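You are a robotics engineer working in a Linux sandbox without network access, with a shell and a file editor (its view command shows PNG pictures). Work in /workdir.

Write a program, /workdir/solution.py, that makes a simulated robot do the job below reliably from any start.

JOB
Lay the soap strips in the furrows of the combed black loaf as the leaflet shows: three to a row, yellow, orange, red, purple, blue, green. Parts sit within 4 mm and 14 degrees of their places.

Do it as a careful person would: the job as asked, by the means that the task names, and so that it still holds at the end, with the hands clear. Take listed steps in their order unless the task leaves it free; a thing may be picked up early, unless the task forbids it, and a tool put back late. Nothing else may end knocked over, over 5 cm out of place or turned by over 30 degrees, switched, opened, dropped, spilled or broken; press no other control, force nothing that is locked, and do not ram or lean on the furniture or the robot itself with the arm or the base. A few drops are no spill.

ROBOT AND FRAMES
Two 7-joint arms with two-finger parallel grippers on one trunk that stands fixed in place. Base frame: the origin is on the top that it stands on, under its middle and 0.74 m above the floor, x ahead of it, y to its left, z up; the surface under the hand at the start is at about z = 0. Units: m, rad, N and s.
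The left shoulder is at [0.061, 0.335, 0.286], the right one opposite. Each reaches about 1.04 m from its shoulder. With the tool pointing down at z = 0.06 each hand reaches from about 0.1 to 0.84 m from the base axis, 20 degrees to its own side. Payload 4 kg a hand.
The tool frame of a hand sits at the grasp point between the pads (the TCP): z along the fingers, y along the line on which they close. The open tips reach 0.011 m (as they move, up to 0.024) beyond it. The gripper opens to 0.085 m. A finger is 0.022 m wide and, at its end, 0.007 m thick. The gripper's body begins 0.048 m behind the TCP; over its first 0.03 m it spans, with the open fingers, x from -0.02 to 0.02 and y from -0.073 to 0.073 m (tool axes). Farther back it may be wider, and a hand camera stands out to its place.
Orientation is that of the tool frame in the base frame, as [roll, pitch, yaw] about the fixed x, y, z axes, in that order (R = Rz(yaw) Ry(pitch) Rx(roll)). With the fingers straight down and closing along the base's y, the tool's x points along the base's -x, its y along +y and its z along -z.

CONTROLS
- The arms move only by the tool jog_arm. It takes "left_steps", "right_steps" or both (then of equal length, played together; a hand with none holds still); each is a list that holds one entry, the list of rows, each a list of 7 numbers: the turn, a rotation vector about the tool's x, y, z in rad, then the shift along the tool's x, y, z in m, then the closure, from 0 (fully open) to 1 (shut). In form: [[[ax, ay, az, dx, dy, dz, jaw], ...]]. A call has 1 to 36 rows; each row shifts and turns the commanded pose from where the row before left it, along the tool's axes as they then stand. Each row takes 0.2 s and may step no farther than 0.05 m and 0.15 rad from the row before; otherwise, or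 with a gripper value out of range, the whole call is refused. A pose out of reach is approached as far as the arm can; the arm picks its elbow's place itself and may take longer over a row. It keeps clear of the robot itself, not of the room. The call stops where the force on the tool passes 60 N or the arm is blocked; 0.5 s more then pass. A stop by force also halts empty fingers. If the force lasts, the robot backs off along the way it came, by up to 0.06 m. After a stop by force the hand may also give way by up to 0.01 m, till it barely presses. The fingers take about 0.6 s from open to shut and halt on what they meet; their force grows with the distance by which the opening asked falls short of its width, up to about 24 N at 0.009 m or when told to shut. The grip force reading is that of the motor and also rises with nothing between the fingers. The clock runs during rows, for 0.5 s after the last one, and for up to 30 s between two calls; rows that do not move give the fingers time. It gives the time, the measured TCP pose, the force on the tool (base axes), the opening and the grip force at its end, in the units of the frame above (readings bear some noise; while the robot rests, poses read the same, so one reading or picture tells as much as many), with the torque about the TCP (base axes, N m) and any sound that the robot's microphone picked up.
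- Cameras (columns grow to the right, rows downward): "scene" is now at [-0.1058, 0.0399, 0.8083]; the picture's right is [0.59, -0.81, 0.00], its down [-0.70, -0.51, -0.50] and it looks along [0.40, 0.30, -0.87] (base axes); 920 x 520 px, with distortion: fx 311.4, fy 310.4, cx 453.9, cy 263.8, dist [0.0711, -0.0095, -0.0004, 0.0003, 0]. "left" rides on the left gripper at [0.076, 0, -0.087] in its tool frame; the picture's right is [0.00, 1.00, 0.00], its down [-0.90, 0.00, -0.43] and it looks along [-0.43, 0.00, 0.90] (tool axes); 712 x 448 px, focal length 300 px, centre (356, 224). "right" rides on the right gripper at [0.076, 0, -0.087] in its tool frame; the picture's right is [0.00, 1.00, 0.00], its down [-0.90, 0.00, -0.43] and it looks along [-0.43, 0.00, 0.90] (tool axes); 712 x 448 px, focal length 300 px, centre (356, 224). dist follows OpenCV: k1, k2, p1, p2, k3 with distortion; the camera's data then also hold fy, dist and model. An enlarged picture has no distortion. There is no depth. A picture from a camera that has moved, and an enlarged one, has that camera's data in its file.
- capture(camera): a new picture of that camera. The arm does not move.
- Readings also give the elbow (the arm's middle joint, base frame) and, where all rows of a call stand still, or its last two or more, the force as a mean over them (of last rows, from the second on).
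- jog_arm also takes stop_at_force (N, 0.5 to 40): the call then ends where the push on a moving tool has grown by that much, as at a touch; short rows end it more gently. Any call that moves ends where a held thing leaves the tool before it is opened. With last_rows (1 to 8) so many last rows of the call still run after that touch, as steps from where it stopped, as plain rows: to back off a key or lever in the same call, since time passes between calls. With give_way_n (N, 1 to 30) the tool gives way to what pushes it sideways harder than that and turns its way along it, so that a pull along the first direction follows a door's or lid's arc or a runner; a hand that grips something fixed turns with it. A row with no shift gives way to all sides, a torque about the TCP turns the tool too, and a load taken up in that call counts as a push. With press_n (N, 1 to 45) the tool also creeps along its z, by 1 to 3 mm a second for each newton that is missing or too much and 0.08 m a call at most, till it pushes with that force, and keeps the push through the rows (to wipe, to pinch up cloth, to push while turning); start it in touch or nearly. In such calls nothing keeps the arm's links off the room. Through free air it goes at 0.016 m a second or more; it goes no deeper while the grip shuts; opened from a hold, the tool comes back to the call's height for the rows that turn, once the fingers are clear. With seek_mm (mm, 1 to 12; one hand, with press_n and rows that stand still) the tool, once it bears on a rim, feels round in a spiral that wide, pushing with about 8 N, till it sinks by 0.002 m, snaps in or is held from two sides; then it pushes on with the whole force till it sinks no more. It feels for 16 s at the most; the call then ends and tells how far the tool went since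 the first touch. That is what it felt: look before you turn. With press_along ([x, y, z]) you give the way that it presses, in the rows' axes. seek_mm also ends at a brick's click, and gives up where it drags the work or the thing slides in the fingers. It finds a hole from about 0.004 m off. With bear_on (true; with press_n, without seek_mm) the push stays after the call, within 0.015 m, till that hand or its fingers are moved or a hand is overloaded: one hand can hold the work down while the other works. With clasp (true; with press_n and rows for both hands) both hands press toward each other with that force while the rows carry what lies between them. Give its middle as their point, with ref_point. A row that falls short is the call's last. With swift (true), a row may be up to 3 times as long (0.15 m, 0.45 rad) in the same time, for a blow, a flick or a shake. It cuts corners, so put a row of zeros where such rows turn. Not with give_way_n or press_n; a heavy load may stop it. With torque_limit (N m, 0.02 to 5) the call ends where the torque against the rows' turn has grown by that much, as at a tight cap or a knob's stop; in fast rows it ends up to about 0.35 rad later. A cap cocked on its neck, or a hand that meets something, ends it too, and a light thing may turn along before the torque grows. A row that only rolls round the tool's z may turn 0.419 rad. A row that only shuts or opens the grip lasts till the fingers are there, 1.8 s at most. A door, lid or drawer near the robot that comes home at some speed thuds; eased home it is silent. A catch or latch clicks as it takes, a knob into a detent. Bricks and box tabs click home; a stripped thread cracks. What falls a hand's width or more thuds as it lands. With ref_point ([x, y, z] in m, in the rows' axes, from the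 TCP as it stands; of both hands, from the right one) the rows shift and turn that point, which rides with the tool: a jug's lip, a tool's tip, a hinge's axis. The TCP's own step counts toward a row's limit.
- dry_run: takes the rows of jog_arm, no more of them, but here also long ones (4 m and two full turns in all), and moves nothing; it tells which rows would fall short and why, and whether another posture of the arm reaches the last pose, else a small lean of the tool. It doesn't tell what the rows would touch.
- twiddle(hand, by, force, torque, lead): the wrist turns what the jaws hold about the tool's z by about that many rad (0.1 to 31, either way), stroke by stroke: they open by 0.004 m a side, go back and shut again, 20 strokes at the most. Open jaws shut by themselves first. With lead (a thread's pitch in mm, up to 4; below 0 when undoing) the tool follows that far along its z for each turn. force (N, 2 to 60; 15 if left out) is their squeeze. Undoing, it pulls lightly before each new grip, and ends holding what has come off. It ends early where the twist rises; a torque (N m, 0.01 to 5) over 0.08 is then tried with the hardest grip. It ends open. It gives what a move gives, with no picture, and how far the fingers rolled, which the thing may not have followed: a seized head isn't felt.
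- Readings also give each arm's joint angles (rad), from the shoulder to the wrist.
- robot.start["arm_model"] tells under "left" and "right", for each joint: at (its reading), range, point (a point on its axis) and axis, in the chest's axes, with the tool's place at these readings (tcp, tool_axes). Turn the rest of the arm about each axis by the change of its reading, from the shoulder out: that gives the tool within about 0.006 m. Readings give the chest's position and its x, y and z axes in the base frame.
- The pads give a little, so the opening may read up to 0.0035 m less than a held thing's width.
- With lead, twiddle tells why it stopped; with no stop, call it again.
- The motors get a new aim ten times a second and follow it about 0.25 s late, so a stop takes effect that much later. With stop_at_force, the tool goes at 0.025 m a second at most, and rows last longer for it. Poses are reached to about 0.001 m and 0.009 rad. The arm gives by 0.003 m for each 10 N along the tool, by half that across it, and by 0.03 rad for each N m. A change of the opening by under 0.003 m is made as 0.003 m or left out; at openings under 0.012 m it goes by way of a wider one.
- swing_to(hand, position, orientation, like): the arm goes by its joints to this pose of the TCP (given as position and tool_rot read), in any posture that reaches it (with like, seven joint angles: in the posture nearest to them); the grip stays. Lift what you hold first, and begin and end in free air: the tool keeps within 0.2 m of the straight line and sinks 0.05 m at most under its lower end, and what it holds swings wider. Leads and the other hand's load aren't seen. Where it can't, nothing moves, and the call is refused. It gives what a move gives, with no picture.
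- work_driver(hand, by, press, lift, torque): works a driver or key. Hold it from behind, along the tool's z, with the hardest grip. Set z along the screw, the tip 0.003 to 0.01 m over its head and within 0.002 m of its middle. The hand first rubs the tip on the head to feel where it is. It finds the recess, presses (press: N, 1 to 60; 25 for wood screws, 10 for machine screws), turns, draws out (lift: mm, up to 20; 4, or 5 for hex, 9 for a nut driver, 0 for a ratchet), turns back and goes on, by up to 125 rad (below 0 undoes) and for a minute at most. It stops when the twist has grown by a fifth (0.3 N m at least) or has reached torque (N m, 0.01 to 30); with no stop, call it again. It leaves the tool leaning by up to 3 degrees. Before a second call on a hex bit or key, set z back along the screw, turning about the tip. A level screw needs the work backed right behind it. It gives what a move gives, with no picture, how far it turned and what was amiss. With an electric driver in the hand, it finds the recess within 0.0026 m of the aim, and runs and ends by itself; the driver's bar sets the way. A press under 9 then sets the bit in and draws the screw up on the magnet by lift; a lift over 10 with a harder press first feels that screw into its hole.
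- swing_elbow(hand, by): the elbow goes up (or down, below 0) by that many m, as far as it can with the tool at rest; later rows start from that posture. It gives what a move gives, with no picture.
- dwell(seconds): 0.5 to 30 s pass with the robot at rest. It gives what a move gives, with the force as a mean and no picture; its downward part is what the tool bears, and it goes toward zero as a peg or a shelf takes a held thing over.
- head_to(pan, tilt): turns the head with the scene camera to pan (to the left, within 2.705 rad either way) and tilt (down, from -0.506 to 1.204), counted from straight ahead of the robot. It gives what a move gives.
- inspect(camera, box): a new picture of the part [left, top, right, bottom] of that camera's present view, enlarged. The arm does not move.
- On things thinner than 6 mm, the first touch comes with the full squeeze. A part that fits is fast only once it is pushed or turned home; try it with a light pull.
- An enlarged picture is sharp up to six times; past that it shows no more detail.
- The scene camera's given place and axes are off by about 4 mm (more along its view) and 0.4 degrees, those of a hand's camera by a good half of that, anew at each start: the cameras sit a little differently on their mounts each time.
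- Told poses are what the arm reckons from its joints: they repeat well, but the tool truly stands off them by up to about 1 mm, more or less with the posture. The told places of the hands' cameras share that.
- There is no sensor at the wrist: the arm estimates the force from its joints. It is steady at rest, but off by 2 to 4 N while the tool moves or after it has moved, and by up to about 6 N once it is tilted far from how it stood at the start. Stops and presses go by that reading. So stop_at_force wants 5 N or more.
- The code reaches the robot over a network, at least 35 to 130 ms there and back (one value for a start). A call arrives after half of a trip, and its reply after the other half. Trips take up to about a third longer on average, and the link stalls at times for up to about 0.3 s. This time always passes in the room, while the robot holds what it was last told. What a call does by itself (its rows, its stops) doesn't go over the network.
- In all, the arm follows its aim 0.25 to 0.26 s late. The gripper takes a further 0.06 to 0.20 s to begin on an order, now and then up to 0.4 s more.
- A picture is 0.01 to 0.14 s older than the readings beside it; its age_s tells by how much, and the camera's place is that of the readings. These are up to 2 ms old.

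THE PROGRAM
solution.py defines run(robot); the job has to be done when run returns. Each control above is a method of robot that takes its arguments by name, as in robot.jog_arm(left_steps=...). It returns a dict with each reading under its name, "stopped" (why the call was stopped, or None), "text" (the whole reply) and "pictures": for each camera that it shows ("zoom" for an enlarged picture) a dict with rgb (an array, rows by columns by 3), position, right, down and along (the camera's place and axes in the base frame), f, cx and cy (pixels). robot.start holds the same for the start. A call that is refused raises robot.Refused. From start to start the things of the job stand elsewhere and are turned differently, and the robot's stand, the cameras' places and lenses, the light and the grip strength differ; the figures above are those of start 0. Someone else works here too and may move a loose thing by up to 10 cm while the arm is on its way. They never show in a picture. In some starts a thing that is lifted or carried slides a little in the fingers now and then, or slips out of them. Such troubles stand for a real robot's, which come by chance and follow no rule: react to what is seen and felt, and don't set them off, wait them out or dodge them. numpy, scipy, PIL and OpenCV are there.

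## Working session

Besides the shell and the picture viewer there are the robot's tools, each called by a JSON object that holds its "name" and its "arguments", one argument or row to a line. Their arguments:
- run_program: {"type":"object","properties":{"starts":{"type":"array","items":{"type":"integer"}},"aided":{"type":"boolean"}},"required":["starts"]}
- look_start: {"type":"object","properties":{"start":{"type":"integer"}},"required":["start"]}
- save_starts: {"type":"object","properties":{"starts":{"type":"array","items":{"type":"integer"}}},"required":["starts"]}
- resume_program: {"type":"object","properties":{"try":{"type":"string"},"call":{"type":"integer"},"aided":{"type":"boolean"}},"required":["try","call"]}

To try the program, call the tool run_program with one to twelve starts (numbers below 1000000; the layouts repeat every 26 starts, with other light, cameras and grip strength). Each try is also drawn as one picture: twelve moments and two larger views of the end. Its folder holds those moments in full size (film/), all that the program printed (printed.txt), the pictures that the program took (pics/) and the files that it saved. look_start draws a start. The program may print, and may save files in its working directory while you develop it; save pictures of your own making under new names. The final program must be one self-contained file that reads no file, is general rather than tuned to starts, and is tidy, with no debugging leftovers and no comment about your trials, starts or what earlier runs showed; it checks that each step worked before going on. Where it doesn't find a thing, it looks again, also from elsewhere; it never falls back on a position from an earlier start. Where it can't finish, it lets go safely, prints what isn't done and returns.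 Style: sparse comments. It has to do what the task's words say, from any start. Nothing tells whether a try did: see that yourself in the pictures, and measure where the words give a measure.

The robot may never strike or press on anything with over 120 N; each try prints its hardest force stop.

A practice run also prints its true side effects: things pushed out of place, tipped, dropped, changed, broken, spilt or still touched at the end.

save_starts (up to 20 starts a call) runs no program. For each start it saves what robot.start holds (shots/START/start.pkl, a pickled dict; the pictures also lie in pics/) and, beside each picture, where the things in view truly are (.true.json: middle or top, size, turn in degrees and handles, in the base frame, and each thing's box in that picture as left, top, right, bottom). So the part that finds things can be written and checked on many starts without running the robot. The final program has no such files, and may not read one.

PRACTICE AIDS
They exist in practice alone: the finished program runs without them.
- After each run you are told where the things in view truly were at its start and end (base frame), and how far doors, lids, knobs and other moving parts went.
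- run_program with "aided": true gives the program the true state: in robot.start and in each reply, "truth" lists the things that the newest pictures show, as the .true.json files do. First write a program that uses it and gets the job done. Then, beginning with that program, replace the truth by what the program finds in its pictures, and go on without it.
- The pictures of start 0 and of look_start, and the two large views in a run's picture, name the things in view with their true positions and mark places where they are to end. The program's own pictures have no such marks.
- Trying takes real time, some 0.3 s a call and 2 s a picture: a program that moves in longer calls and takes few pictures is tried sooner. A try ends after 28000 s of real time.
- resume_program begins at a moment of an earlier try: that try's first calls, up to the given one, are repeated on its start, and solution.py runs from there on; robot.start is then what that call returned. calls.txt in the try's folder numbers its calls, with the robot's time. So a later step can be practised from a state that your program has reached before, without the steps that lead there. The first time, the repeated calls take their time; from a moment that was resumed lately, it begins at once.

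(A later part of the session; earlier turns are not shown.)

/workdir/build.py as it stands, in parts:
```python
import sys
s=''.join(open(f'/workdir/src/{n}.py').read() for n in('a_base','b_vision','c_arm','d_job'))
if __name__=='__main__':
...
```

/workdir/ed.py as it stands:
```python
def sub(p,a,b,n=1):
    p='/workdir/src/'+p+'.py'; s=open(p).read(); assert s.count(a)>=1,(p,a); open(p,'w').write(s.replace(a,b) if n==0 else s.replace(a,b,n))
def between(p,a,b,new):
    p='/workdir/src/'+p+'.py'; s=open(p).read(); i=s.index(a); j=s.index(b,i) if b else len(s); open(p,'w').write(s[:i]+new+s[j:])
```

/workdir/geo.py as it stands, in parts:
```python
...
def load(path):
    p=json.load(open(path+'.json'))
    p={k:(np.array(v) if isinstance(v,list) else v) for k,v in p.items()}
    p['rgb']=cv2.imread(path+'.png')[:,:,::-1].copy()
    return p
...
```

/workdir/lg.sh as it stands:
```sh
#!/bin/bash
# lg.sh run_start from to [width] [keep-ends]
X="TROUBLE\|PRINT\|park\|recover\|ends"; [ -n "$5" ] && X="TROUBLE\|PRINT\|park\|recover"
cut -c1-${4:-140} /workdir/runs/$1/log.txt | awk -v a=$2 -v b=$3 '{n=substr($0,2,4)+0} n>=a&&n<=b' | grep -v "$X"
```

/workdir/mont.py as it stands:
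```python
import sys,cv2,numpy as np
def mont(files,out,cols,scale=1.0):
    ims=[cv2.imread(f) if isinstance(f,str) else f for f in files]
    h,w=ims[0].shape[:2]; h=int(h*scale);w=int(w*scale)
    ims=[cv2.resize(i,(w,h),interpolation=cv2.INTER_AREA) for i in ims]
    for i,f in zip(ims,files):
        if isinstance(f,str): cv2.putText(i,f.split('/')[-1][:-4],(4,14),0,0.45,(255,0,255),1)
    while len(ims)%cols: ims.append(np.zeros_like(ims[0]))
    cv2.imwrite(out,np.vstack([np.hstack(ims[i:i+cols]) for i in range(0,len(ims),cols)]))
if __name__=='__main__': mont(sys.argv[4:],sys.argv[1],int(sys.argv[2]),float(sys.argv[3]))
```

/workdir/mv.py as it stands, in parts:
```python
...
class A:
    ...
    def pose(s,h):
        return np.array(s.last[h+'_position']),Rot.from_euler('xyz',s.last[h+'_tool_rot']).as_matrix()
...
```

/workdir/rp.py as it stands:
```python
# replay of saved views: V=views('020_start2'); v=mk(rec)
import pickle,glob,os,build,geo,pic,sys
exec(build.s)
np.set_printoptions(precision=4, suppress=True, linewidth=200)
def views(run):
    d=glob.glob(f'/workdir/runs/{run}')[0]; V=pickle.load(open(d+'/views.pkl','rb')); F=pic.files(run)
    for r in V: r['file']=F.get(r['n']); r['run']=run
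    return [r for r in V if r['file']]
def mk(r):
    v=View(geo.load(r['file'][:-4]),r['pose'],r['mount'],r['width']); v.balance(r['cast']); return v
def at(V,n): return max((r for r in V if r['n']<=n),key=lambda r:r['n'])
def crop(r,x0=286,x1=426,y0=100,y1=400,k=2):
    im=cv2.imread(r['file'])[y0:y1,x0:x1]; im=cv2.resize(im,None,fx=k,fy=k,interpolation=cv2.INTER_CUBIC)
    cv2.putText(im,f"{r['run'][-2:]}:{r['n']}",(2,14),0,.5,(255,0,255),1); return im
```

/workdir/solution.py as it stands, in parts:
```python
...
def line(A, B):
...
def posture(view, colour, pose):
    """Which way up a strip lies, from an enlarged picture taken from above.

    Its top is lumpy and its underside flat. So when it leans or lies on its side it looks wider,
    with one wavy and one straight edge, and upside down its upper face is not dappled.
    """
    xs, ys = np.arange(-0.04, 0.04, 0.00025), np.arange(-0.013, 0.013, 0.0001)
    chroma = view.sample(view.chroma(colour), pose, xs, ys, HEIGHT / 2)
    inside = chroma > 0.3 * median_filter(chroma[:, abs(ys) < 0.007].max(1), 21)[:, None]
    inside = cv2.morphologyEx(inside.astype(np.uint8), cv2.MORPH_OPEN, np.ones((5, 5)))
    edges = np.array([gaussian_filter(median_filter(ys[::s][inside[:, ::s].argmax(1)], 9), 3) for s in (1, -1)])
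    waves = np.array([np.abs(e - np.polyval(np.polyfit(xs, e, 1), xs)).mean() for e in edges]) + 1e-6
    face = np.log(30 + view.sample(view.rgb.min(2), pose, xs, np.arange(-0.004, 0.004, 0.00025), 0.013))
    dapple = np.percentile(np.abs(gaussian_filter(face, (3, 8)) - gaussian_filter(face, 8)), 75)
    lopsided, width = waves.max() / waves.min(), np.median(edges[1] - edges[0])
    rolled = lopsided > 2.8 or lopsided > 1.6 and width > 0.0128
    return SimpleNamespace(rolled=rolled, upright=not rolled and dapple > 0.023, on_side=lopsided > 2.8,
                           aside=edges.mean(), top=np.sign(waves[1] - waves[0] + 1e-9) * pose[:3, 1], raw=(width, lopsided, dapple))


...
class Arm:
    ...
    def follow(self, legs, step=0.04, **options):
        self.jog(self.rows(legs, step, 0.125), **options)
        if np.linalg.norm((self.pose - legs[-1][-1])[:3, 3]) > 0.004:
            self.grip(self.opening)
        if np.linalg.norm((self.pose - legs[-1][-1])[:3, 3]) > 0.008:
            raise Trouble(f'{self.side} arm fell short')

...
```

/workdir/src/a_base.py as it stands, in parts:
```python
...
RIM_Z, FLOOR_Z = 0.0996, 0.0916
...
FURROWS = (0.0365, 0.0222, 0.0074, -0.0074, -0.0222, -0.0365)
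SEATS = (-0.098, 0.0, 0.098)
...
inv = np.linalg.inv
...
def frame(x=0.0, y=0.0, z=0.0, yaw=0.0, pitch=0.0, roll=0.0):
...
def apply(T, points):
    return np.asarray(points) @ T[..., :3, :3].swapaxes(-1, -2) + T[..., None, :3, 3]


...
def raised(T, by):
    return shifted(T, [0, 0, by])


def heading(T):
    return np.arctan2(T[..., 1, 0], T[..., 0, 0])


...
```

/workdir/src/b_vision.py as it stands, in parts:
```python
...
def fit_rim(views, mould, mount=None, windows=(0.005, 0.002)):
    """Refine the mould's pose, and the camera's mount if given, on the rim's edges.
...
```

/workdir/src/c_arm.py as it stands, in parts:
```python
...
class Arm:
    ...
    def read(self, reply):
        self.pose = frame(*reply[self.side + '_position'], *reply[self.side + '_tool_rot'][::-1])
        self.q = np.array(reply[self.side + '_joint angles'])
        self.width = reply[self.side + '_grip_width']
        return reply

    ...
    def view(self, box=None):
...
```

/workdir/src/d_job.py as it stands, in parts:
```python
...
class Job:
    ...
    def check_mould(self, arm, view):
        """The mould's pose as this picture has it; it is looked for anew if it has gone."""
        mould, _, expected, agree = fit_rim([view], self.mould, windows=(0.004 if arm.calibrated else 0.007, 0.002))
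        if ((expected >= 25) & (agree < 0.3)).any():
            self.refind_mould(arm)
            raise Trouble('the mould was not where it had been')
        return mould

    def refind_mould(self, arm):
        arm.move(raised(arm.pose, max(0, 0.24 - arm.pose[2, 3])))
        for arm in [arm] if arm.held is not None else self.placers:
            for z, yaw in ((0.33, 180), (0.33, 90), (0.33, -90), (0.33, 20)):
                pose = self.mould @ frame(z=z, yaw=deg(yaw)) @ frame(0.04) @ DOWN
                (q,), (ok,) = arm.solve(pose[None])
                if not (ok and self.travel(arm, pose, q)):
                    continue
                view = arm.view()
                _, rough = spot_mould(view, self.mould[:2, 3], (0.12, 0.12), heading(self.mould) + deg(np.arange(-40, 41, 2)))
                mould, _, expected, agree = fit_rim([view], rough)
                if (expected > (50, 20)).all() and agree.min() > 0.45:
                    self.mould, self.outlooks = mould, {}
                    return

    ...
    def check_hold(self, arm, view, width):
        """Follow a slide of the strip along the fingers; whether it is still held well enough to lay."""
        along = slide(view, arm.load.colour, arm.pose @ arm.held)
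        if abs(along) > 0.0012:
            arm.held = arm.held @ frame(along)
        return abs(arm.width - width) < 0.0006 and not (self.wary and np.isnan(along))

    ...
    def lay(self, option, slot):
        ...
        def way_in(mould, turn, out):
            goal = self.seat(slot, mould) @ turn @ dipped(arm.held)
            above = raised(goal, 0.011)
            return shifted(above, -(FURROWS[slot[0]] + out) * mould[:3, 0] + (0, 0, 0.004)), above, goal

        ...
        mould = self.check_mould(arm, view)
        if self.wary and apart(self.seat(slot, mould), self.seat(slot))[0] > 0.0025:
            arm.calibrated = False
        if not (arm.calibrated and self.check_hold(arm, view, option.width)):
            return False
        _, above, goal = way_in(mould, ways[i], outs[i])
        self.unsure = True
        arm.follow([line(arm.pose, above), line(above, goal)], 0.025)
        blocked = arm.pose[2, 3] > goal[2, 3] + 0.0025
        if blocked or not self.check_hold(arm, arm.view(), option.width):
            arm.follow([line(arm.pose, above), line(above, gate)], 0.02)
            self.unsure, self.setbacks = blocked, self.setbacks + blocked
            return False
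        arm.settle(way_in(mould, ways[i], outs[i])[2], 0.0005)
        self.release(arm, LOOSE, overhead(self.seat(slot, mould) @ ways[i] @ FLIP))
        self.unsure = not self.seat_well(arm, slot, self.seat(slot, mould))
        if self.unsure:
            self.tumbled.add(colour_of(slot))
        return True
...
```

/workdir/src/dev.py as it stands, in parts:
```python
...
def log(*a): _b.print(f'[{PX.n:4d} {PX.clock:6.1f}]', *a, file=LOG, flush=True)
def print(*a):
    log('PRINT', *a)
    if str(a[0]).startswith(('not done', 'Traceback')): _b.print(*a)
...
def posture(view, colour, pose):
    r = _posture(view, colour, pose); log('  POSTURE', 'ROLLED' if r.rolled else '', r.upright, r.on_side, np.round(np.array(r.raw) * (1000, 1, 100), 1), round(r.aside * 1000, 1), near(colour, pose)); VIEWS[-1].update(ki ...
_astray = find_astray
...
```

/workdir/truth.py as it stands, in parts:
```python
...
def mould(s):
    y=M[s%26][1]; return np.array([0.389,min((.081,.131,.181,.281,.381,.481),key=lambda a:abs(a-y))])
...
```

```bash
cd /workdir && cat > t16.py <<'E'
from rp import *
import mont
V=views('033_start39')
fs=[]
for n in (532,534,540,716,718,724):
    r=at(V,n); fs.append(r['file']); print(n, r['pose'][:3,3], r['width'], r['mould'][:2,3], np.degrees(heading(r['mould'])).round(2), None if r['held'] is None else r['held'][:3,3])
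    if r['held'] is not None: print('   strip', (inv(r['mould'])@r['pose']@r['held'])[:3,3])
    print('   ', [(t['name'][:3], np.round(t['centre'],4).tolist()) for t in r['truth'] if t['name'].startswith('yellow')])
mont.mont(fs,'t.png',3,0.8)
E
python t16.py
```

```text
532 [0.2871 0.3535 0.1477] 0.0129 [0.3891 0.2818] 0.07 [0.0307 0.0001 0.0308]
   strip [-0.102   0.0986  0.1134]
    [('yel', [0.426, 0.282, 0.099]), ('yel', [0.426, 0.184, 0.099]), ('yel', [0.426, 0.379, 0.099])]
534 [0.367  0.3523 0.1346] 0.0129 [0.3891 0.2818] 0.07 [0.0307 0.0001 0.0308]
   strip [-0.0215  0.0976  0.1005]
    [('yel', [0.43, 0.281, 0.099]), ('yel', [0.427, 0.184, 0.099]), ('yel', [0.433, 0.378, 0.099])]
540 [0.3669 0.3536 0.2165] 0.0156 [0.3891 0.2818] 0.07 None
    [('yel', [0.43, 0.281, 0.099]), ('yel', [0.427, 0.184, 0.099]), ('yel', [0.433, 0.378, 0.099])]
716 [0.2918 0.215  0.1469] 0.0129 [0.3934 0.2824] -1.6 [0.0304 0.0001 0.031 ]
   strip [-0.0999 -0.0966  0.1124]
    [('yel', [0.43, 0.281, 0.099]), ('yel', [0.428, 0.184, 0.099]), ('yel', [0.433, 0.378, 0.099])]
718 [0.3536 0.2126 0.1336] 0.0131 [0.3934 0.2824] -1.6 [0.0304 0.0001 0.031 ]
   strip [-0.0386 -0.0977  0.0994]
    [('yel', [0.441, 0.283, 0.099]), ('yel', [0.444, 0.185, 0.099]), ('yel', [0.437, 0.379, 0.099])]
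724 [0.3559 0.2136 0.2162] 0.0156 [0.3934 0.2824] -1.6 None
    [('yel', [0.441, 0.283, 0.099]), ('yel', [0.444, 0.185, 0.099]), ('yel', [0.437, 0.379, 0.099])]
```

View /workdir/t.png

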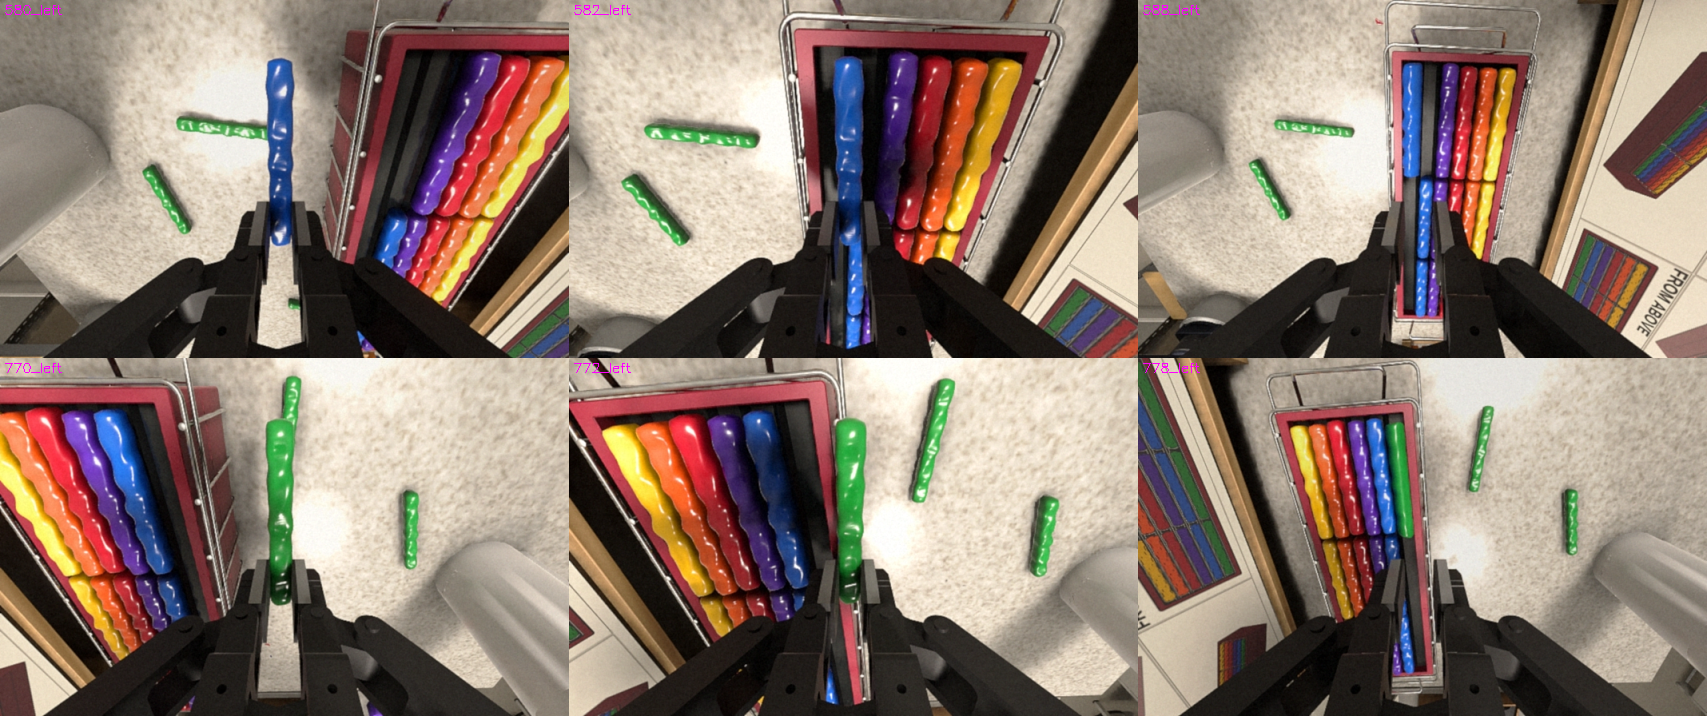

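```bash
cd /workdir && cat > t16.py <<'E'
from rp import *
import re
for d in sorted(glob.glob('runs/033_start*')):
    V=pickle.load(open(d+'/views.pkl','rb'))
    L=open(d+'/log.txt').read().split('\n')
    lays=[int(l[1:5]) for l in L if '] lay ' in l]
    out=[]
    for n in lays:
        W=[r for r in V if r['n']>n][:3]
        if len(W)<3 or W[0]['held'] is None or W[1]['held'] is None: continue
        def laid(r): return np.array([t['centre'] for t in r['truth'] if t['centre'][2]>.09 and abs(t['centre'][2]-.099)<.0005]).reshape(-1,3)
        a,b=laid(W[0]),laid(W[1])
        mv=0
        if len(a) and len(b): mv=np.linalg.norm(a[:,None]-b,axis=-1).min(1).max()*1000
        g,h=[inv(r['mould'])@r['pose']@r['held'] for r in W[:2]]
        low=lambda T: apply(T,[(-.0475,0,0),(.0475,0,0)])[:,2].min()*1000
        out.append(f'{low(g):.0f}/{low(h):.1f}/{mv:.0f}')
    print(d[-7:],*out)
E
python t16.py
```

```text
start17 107/92.5/0 108/92.5/0 108/93.5/0 107/92.9/0 116/100.9/0 108/92.1/0 108/93.0/0 108/93.2/0 108/93.3/0 108/92.6/0 107/93.4/0 108/93.3/0 108/92.6/0 108/92.6/0 107/93.3/0 108/93.2/0 108/92.2/0 107/92.8/0
start18 115/100.9/0 107/92.8/0 105/92.3/0 106/92.4/0 107/92.8/0 109/92.6/0 107/91.9/0 107/93.2/0 108/93.6/0 107/92.9/0 109/92.2/0 107/92.6/0 107/94.0/0 107/92.7/0 114/100.0/0 108/93.9/0 107/92.6/0 107/93.8/0
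start19 108/91.9/0 108/91.3/0 115/100.5/0 107/92.7/0 106/92.7/0 108/94.0/0 107/92.0/0 107/92.8/0 108/92.7/0 107/93.3/0 108/93.9/0 107/93.5/0 116/102.1/0 108/92.3/0 107/93.4/0 107/92.2/0 108/92.5/0 107/93.1/1
start23 107/92.6/0 107/92.5/0 108/92.5/0 109/92.4/0 108/92.4/0 105/92.3/0 108/93.4/0 108/92.3/0 105/92.8/0 107/92.6/0 108/92.7/0 109/92.7/0 107/92.3/0 108/92.4/0 107/92.3/0 106/93.7/0 108/92.6/0 108/93.0/0
start25 115/101.2/0 107/92.6/0 108/93.3/0 107/91.9/0 107/92.3/0 108/92.1/0 107/92.9/0 116/99.7/0 108/92.9/0 107/92.5/0 108/92.7/0 115/101.0/0 108/92.0/0 106/92.8/0 106/93.0/0 107/92.1/1 108/92.2/0 107/91.8/0
start39 106/93.8/0 107/92.6/0 107/93.7/0 108/92.2/0 106/93.3/0 107/92.5/0 108/92.2/0 109/93.1/0 107/92.9/0 107/93.0/0 107/94.4/0 109/92.2/0 108/92.4/14 108/92.8/0 107/95.0/7 106/92.8/0 107/94.2/17 109/94.5/0
start41 115/101.9/0 116/101.5/0 108/93.0/0 107/92.7/0 108/91.9/0 108/93.0/0 106/92.9/0 108/93.3/0 108/92.5/0 108/93.1/0 107/92.8/0 108/91.6/1 107/93.1/0 116/100.7/0 107/93.2/0 107/92.9/0 107/92.5/0 108/92.2/0
start42 117/99.8/0 107/92.3/0 108/92.9/0 108/92.0/0 107/92.7/0 107/92.4/0 107/92.6/0 106/92.9/0 107/93.7/0 107/92.0/0 108/93.3/0 108/92.6/0 106/93.2/0 106/92.3/0 108/92.6/0 107/92.3/0 107/93.0/0 116/100.4/0
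start55 108/91.9/0 107/93.0/0 115/101.1/0 107/93.0/0 108/92.9/0 107/91.7/0 107/92.9/0 115/100.0/0 108/92.7/0 109/92.9/0 107/93.2/0 107/92.2/0 108/92.7/0 110/92.4/0 108/92.6/0 109/92.1/14 107/92.8/0 109/92.1/0
start62 107/92.4/0 107/92.9/0 108/92.4/0 108/91.7/0 108/92.3/0 107/92.7/0 108/92.5/0 107/92.3/0 107/93.5/0 107/93.3/0 109/92.1/0 108/92.7/0 107/93.0/0 106/93.0/0 107/91.7/0 107/92.9/0 107/92.8/0 108/92.5/0
start64 107/92.2/0 107/92.7/0 105/93.2/0 106/93.2/0 107/94.0/0 105/93.2/0 107/93.8/0 106/92.8/0 108/93.1/0 107/92.0/0 107/92.6/0 108/92.8/0 106/92.8/0 106/92.9/0 105/92.9/0 108/92.5/0 107/93.2/2 107/92.7/0
_start8 107/92.5/0 107/92.3/0 107/93.0/0 108/92.5/0 116/100.1/0 106/92.8/0 108/92.6/0 108/92.5/0 106/93.8/0 106/93.0/0 107/92.5/0 108/92.2/0 108/93.9/0 107/92.5/0 106/93.2/0 115/100.6/0 108/92.1/0 107/92.7/0
```

```bash
cd /workdir && cat > t17.py <<'E'
from rp import *
import re
from multiprocessing import Pool
def one(d):
    V=views(d.split('/')[-1])
    L=open(d+'/log.txt').read().split('\n')
    lays=[(int(l[1:5]),eval(l[l.rindex('('):])) for l in L if '] lay ' in l]
    out=[]
    for n,slot in lays:
        W=[r for r in V if r['n']>n][:3]
        if len(W)<3 or W[0]['held'] is None or W[1]['held'] is None: continue
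        seat=lambda m: m@frame(FURROWS[slot[0]], SEATS[slot[1]], FLOOR_Z, np.pi / 2)
        m0,_,e0,a0=fit_rim([mk(W[0])],W[0]['mould'],windows=(.004,.002))
        m1,_,e1,a1=fit_rim([mk(W[1])],m0,windows=(.004,.002))
        out.append((d[-7:],n,slot,((seat(m1)-seat(m0))[:2,3]*1000).round(1),e1,a1.round(2)))
    return out
R=sum(Pool(6).map(one,sorted(glob.glob('runs/033_start*'))),[])
D=np.array([r[3] for r in R]); print(D.mean(0),D.std(0))
for r in R:
    if np.abs(r[3]).max()>1.3 or ((r[4]>=25)&(r[5]<.6)).any(): print(*r)
E
nproc; python t17.py
```

```text
2
[0.1019 0.0083] [0.5338 0.6729]
start17 45 (0, 0) [ 1.7 -0.1] [41. 15.] [0.66 0.73]
start25 164 (1, 0) [-0.  -2.2] [45.  4.] [0.93 0.25]
start25 252 (2, 1) [-1.5 -0.1] [49.  0.] [1. 0.]
start39 159 (1, 0) [0.2 2.3] [44.  4.] [0.77 0.75]
start39 529 (4, 2) [2.3 0.6] [39. 30.] [0. 1.]
start39 713 (5, 0) [-5.  -4.4] [38. 60.] [0.45 0.82]
start39 964 (5, 1) [-0.3  1.5] [48.  8.] [1. 1.]
start41 52 (0, 0) [1.1 3.8] [45.  4.] [0.96 0.5 ]
start41 485 (4, 2) [-0.2  0.2] [44. 12.] [0.59 0.67]
start41 573 (5, 2) [-0.3 -0.6] [42. 17.] [0.5  0.76]
start42 505 (4, 2) [-0.1  0.6] [44. 12.] [0.59 0.67]
start55 197 (1, 0) [ 0.  -3.6] [45.  4.] [0.87 0.25]
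start55 317 (2, 0) [-0.2  3.8] [46.  7.] [1.   0.14]
```

```bash
cd /workdir && ./lg.sh 033_start8 400 425 170; sed -n '410,418p' runs/033_start8/calls.txt; ./lg.sh 033_start23 125 165 170; sed -n '137,144p' runs/033_start23/calls.txt; grep -h "STOP.*force" runs/033_start{8,23}/log.txt
```

```text
[ 405  580.2]   POSTURE  True False [12.1  1.  10.8] -0.0 true [1.3 0.5] z 0.099 yaw 90.0 tilt 0
[ 405  580.2]   judge (4, 2) True true [ 1.3 -0.9] z 0.099 yaw 90.0 tilt 0
[ 405  580.2] pick green(0.410,-0.167,110)
[ 413  592.8]   -> <left direct=False gap=16 w=0.0127 at=-0.012 p=0 r=0> held [-0.012  0.   ] q [ 0.843  0.913 -0.269  1.061  0.225  1.192  0.119]
[ 413  592.8] set_down left
[ 417  598.7]    STOP stopped in row 4 (left hand): the force on the tool changed by as much as was asked; the commanded pose now lies on the row's line, as far along as 
[ 420  601.7] pick green(0.417,-0.187,121)
[ 424  603.2]   POSTURE  True False [11.5  1.   8.5] 0.1 true [ 0.1 -0.4] z 0.007 yaw -60.0 tilt 0
410 589.8 s jog_arm
411 591.2 s jog_arm
412 591.2 s capture
413 592.8 s jog_arm
414 593.3 s dry_run
415 595.6 s jog_arm
416 597.0 s jog_arm
417 598.7 s jog_arm
418 599.7 s dwell
[ 128  245.9]   -> <left direct=True gap=30 w=0.0129 at=0.030 p=0 r=0> held [ 0.0305 -0.0011] q [ 0.024  0.775 -0.52   1.443  0.422  1.031  1.981]
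[ 128  245.9] lay <left direct=True gap=30 w=0.0129 at=0.030 p=0 r=0> (0, 2)
[ 137  256.7]   POSTURE  True False [12.3  1.1  6.1] 0.6 true [-0.7  0.8] z 0.099 yaw -91.0 tilt 0
[ 137  256.7]   judge (0, 2) True true [-0.7  1.6] z 0.099 yaw -91.0 tilt 0
[ 137  256.7] pick orange(0.256,0.638,5)
[ 143  267.3]    STOP stopped in row 9 (left hand): the force on the tool changed by as much as was asked; the commanded pose now lies on the row's line, as far along as 
[ 146  270.4] forget orange(0.258,0.637,6)
[ 146  270.4] pick orange(0.186,0.643,5)
[ 154  279.6]   -> <left direct=True gap=15 w=0.0129 at=-0.030 p=0 r=0> held [ 0.0294 -0.001 ] q [-0.927  0.346  0.435  2.185 -0.234  0.651  1.435]
[ 154  279.6] lay <left direct=True gap=15 w=0.0129 at=-0.030 p=0 r=0> (1, 0)
137 257.0 s inspect
138 257.4 s dry_run
139 261.0 s jog_arm
140 261.1 s capture
141 262.6 s jog_arm
142 263.7 s jog_arm
143 267.3 s jog_arm
144 268.4 s dwell
[ 417  598.7]    STOP stopped in row 4 (left hand): the force on the tool changed by as much as was asked; the commanded pose now lies on the row's line, as far along as the tool got
[ 143  267.3]    STOP stopped in row 9 (left hand): the force on the tool changed by as much as was asked; the commanded pose now lies on the row's line, as far along as the tool got
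```

```bash
cd /workdir && python - <<'E'
from ed import *
sub('d_job','above = raised(goal, 0.011)','above = raised(goal, 0.017)')
sub('d_job','''        blocked = arm.pose[2, 3] > goal[2, 3] + 0.0025
        if blocked or not self.check_hold(arm, arm.view(), option.width):
''','''        view = arm.view()
        pushed = (self.seat(slot, self.check_mould(arm, view)) - self.seat(slot, mould))[:3, 3] @ mould[:3, 0]
        blocked = arm.pose[2, 3] > goal[2, 3] + 0.003 or abs(pushed) > 0.003
        if blocked or not self.check_hold(arm, view, option.width):
''')
E
grep -n "def lay" -A42 src/d_job.py | head -60
```

```text
539:    def lay(self, option, slot):
540-        """Carry the held strip in from the bare side to its seat. Returns False if it has to be gripped anew."""
541-        arm = option.arm
542-
543-        def way_in(mould, turn, out):
544-            goal = self.seat(slot, mould) @ turn @ dipped(arm.held)
545-            above = raised(goal, 0.017)
546-            return shifted(above, -(FURROWS[slot[0]] + out) * mould[:3, 0] + (0, 0, 0.004)), above, goal
547-
548-        ways, outs = (np.eye(4), FLIP) * 4, np.repeat((0.1, 0.08, 0.06, 0.04), 2)
549-        gates = np.stack([way_in(self.mould, turn, out)[0] for turn, out in zip(ways, outs)])
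550-        q, ok = arm.solve(gates)
551-        for i in np.argsort(arm.effort(q) + 2 * (abs(q[:, 6]) > 2.6) - 40 * outs):
552-            gate, above, goal = way_in(self.mould, ways[i], outs[i])
553-            if ok[i] and self.travel(arm, gate, q[i], [line(gate, above), line(above, goal)]):
554-                break
555-        else:
556-            return False
557-        view = arm.view()
558-        mould = self.check_mould(arm, view)
559-        if self.wary and apart(self.seat(slot, mould), self.seat(slot))[0] > 0.0025:
560-            arm.calibrated = False
561-        if not (arm.calibrated and self.check_hold(arm, view, option.width)):
562-            return False
563-        _, above, goal = way_in(mould, ways[i], outs[i])
564-        self.unsure = True
565-        arm.follow([line(arm.pose, above), line(above, goal)], 0.025)
566-        view = arm.view()
567-        pushed = (self.seat(slot, self.check_mould(arm, view)) - self.seat(slot, mould))[:3, 3] @ mould[:3, 0]
568-        blocked = arm.pose[2, 3] > goal[2, 3] + 0.003 or abs(pushed) > 0.003
569-        if blocked or not self.check_hold(arm, view, option.width):
570-            arm.follow([line(arm.pose, above), line(above, gate)], 0.02)
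571-            self.unsure, self.setbacks = blocked, self.setbacks + blocked
572-            return False
573-        arm.settle(way_in(mould, ways[i], outs[i])[2], 0.0005)
574-        self.release(arm, LOOSE, overhead(self.seat(slot, mould) @ ways[i] @ FLIP))
575-        self.unsure = not self.seat_well(arm, slot, self.seat(slot, mould))
576-        if self.unsure:
577-            self.tumbled.add(colour_of(slot))
578-        return True
579-
580-    def spots(self, arm, solids, fussy):
581-        """Free places for the held strip, with the way down to them; if fussy, only those good to lay it from."""
```

```bash
cd /workdir && python - <<'E'
from ed import *
sub('d_job','arm.follow([line(arm.pose, above), line(above, goal)], 0.025)','arm.follow([line(arm.pose, above), above[None], line(above, goal)], 0.025)')
sub('b_vision',', raw=(width, lopsided, dapple))',')')
E
cat build.py; python - <<'E'
import re
s=open('/workdir/src/dev.py').read()
s=s.replace("np.round(np.array(r.raw) * (1000, 1, 100), 1), ","")
open('/workdir/src/dev.py','w').write(s)
E
python build.py && python - <<'E'
import ast,re,collections
src=open('/workdir/solution.py').read(); T=ast.parse(src)
names=collections.Counter()
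defs=[]
for n in ast.walk(T):
    if isinstance(n,(ast.FunctionDef,ast.ClassDef)): defs.append(n.name)
    if isinstance(n,ast.Name):
        if isinstance(n.ctx,ast.Load): names[n.id]+=1
        else: defs.append(n.id)
    if isinstance(n,ast.Attribute):
        if isinstance(n.ctx,ast.Load): names[n.attr]+=1
        else: defs.append(n.attr)
    if isinstance(n,ast.keyword) and n.arg: pass
    if isinstance(n,ast.arg): defs.append(n.arg)
    if isinstance(n,ast.alias): defs.append(n.asname or n.name)
    if isinstance(n,ast.Call) and getattr(n.func,'id','')=='SimpleNamespace': defs+= [k.arg for k in n.keywords]
print(sorted({d for d in defs if not names[d]}))
print(len(src.split('\n')), collections.Counter(len(l)//10*10 for l in src.split('\n') if len(l)>110))
E
```

```text
import sys
s=''.join(open(f'/workdir/src/{n}.py').read() for n in('a_base','b_vision','c_arm','d_job'))
if __name__=='__main__':
    for extra in sys.argv[1:]: s+='\n\n'+open(f'/workdir/src/{extra}.py').read()
    open('/workdir/solution.py','w').write(s)
['_', '__init__']
1780 Counter({110: 51, 120: 27, 130: 5, 150: 1})
```

```bash
cd /workdir && python build.py dev
cp -r src src_bak_034
```

```text
(no output)
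```

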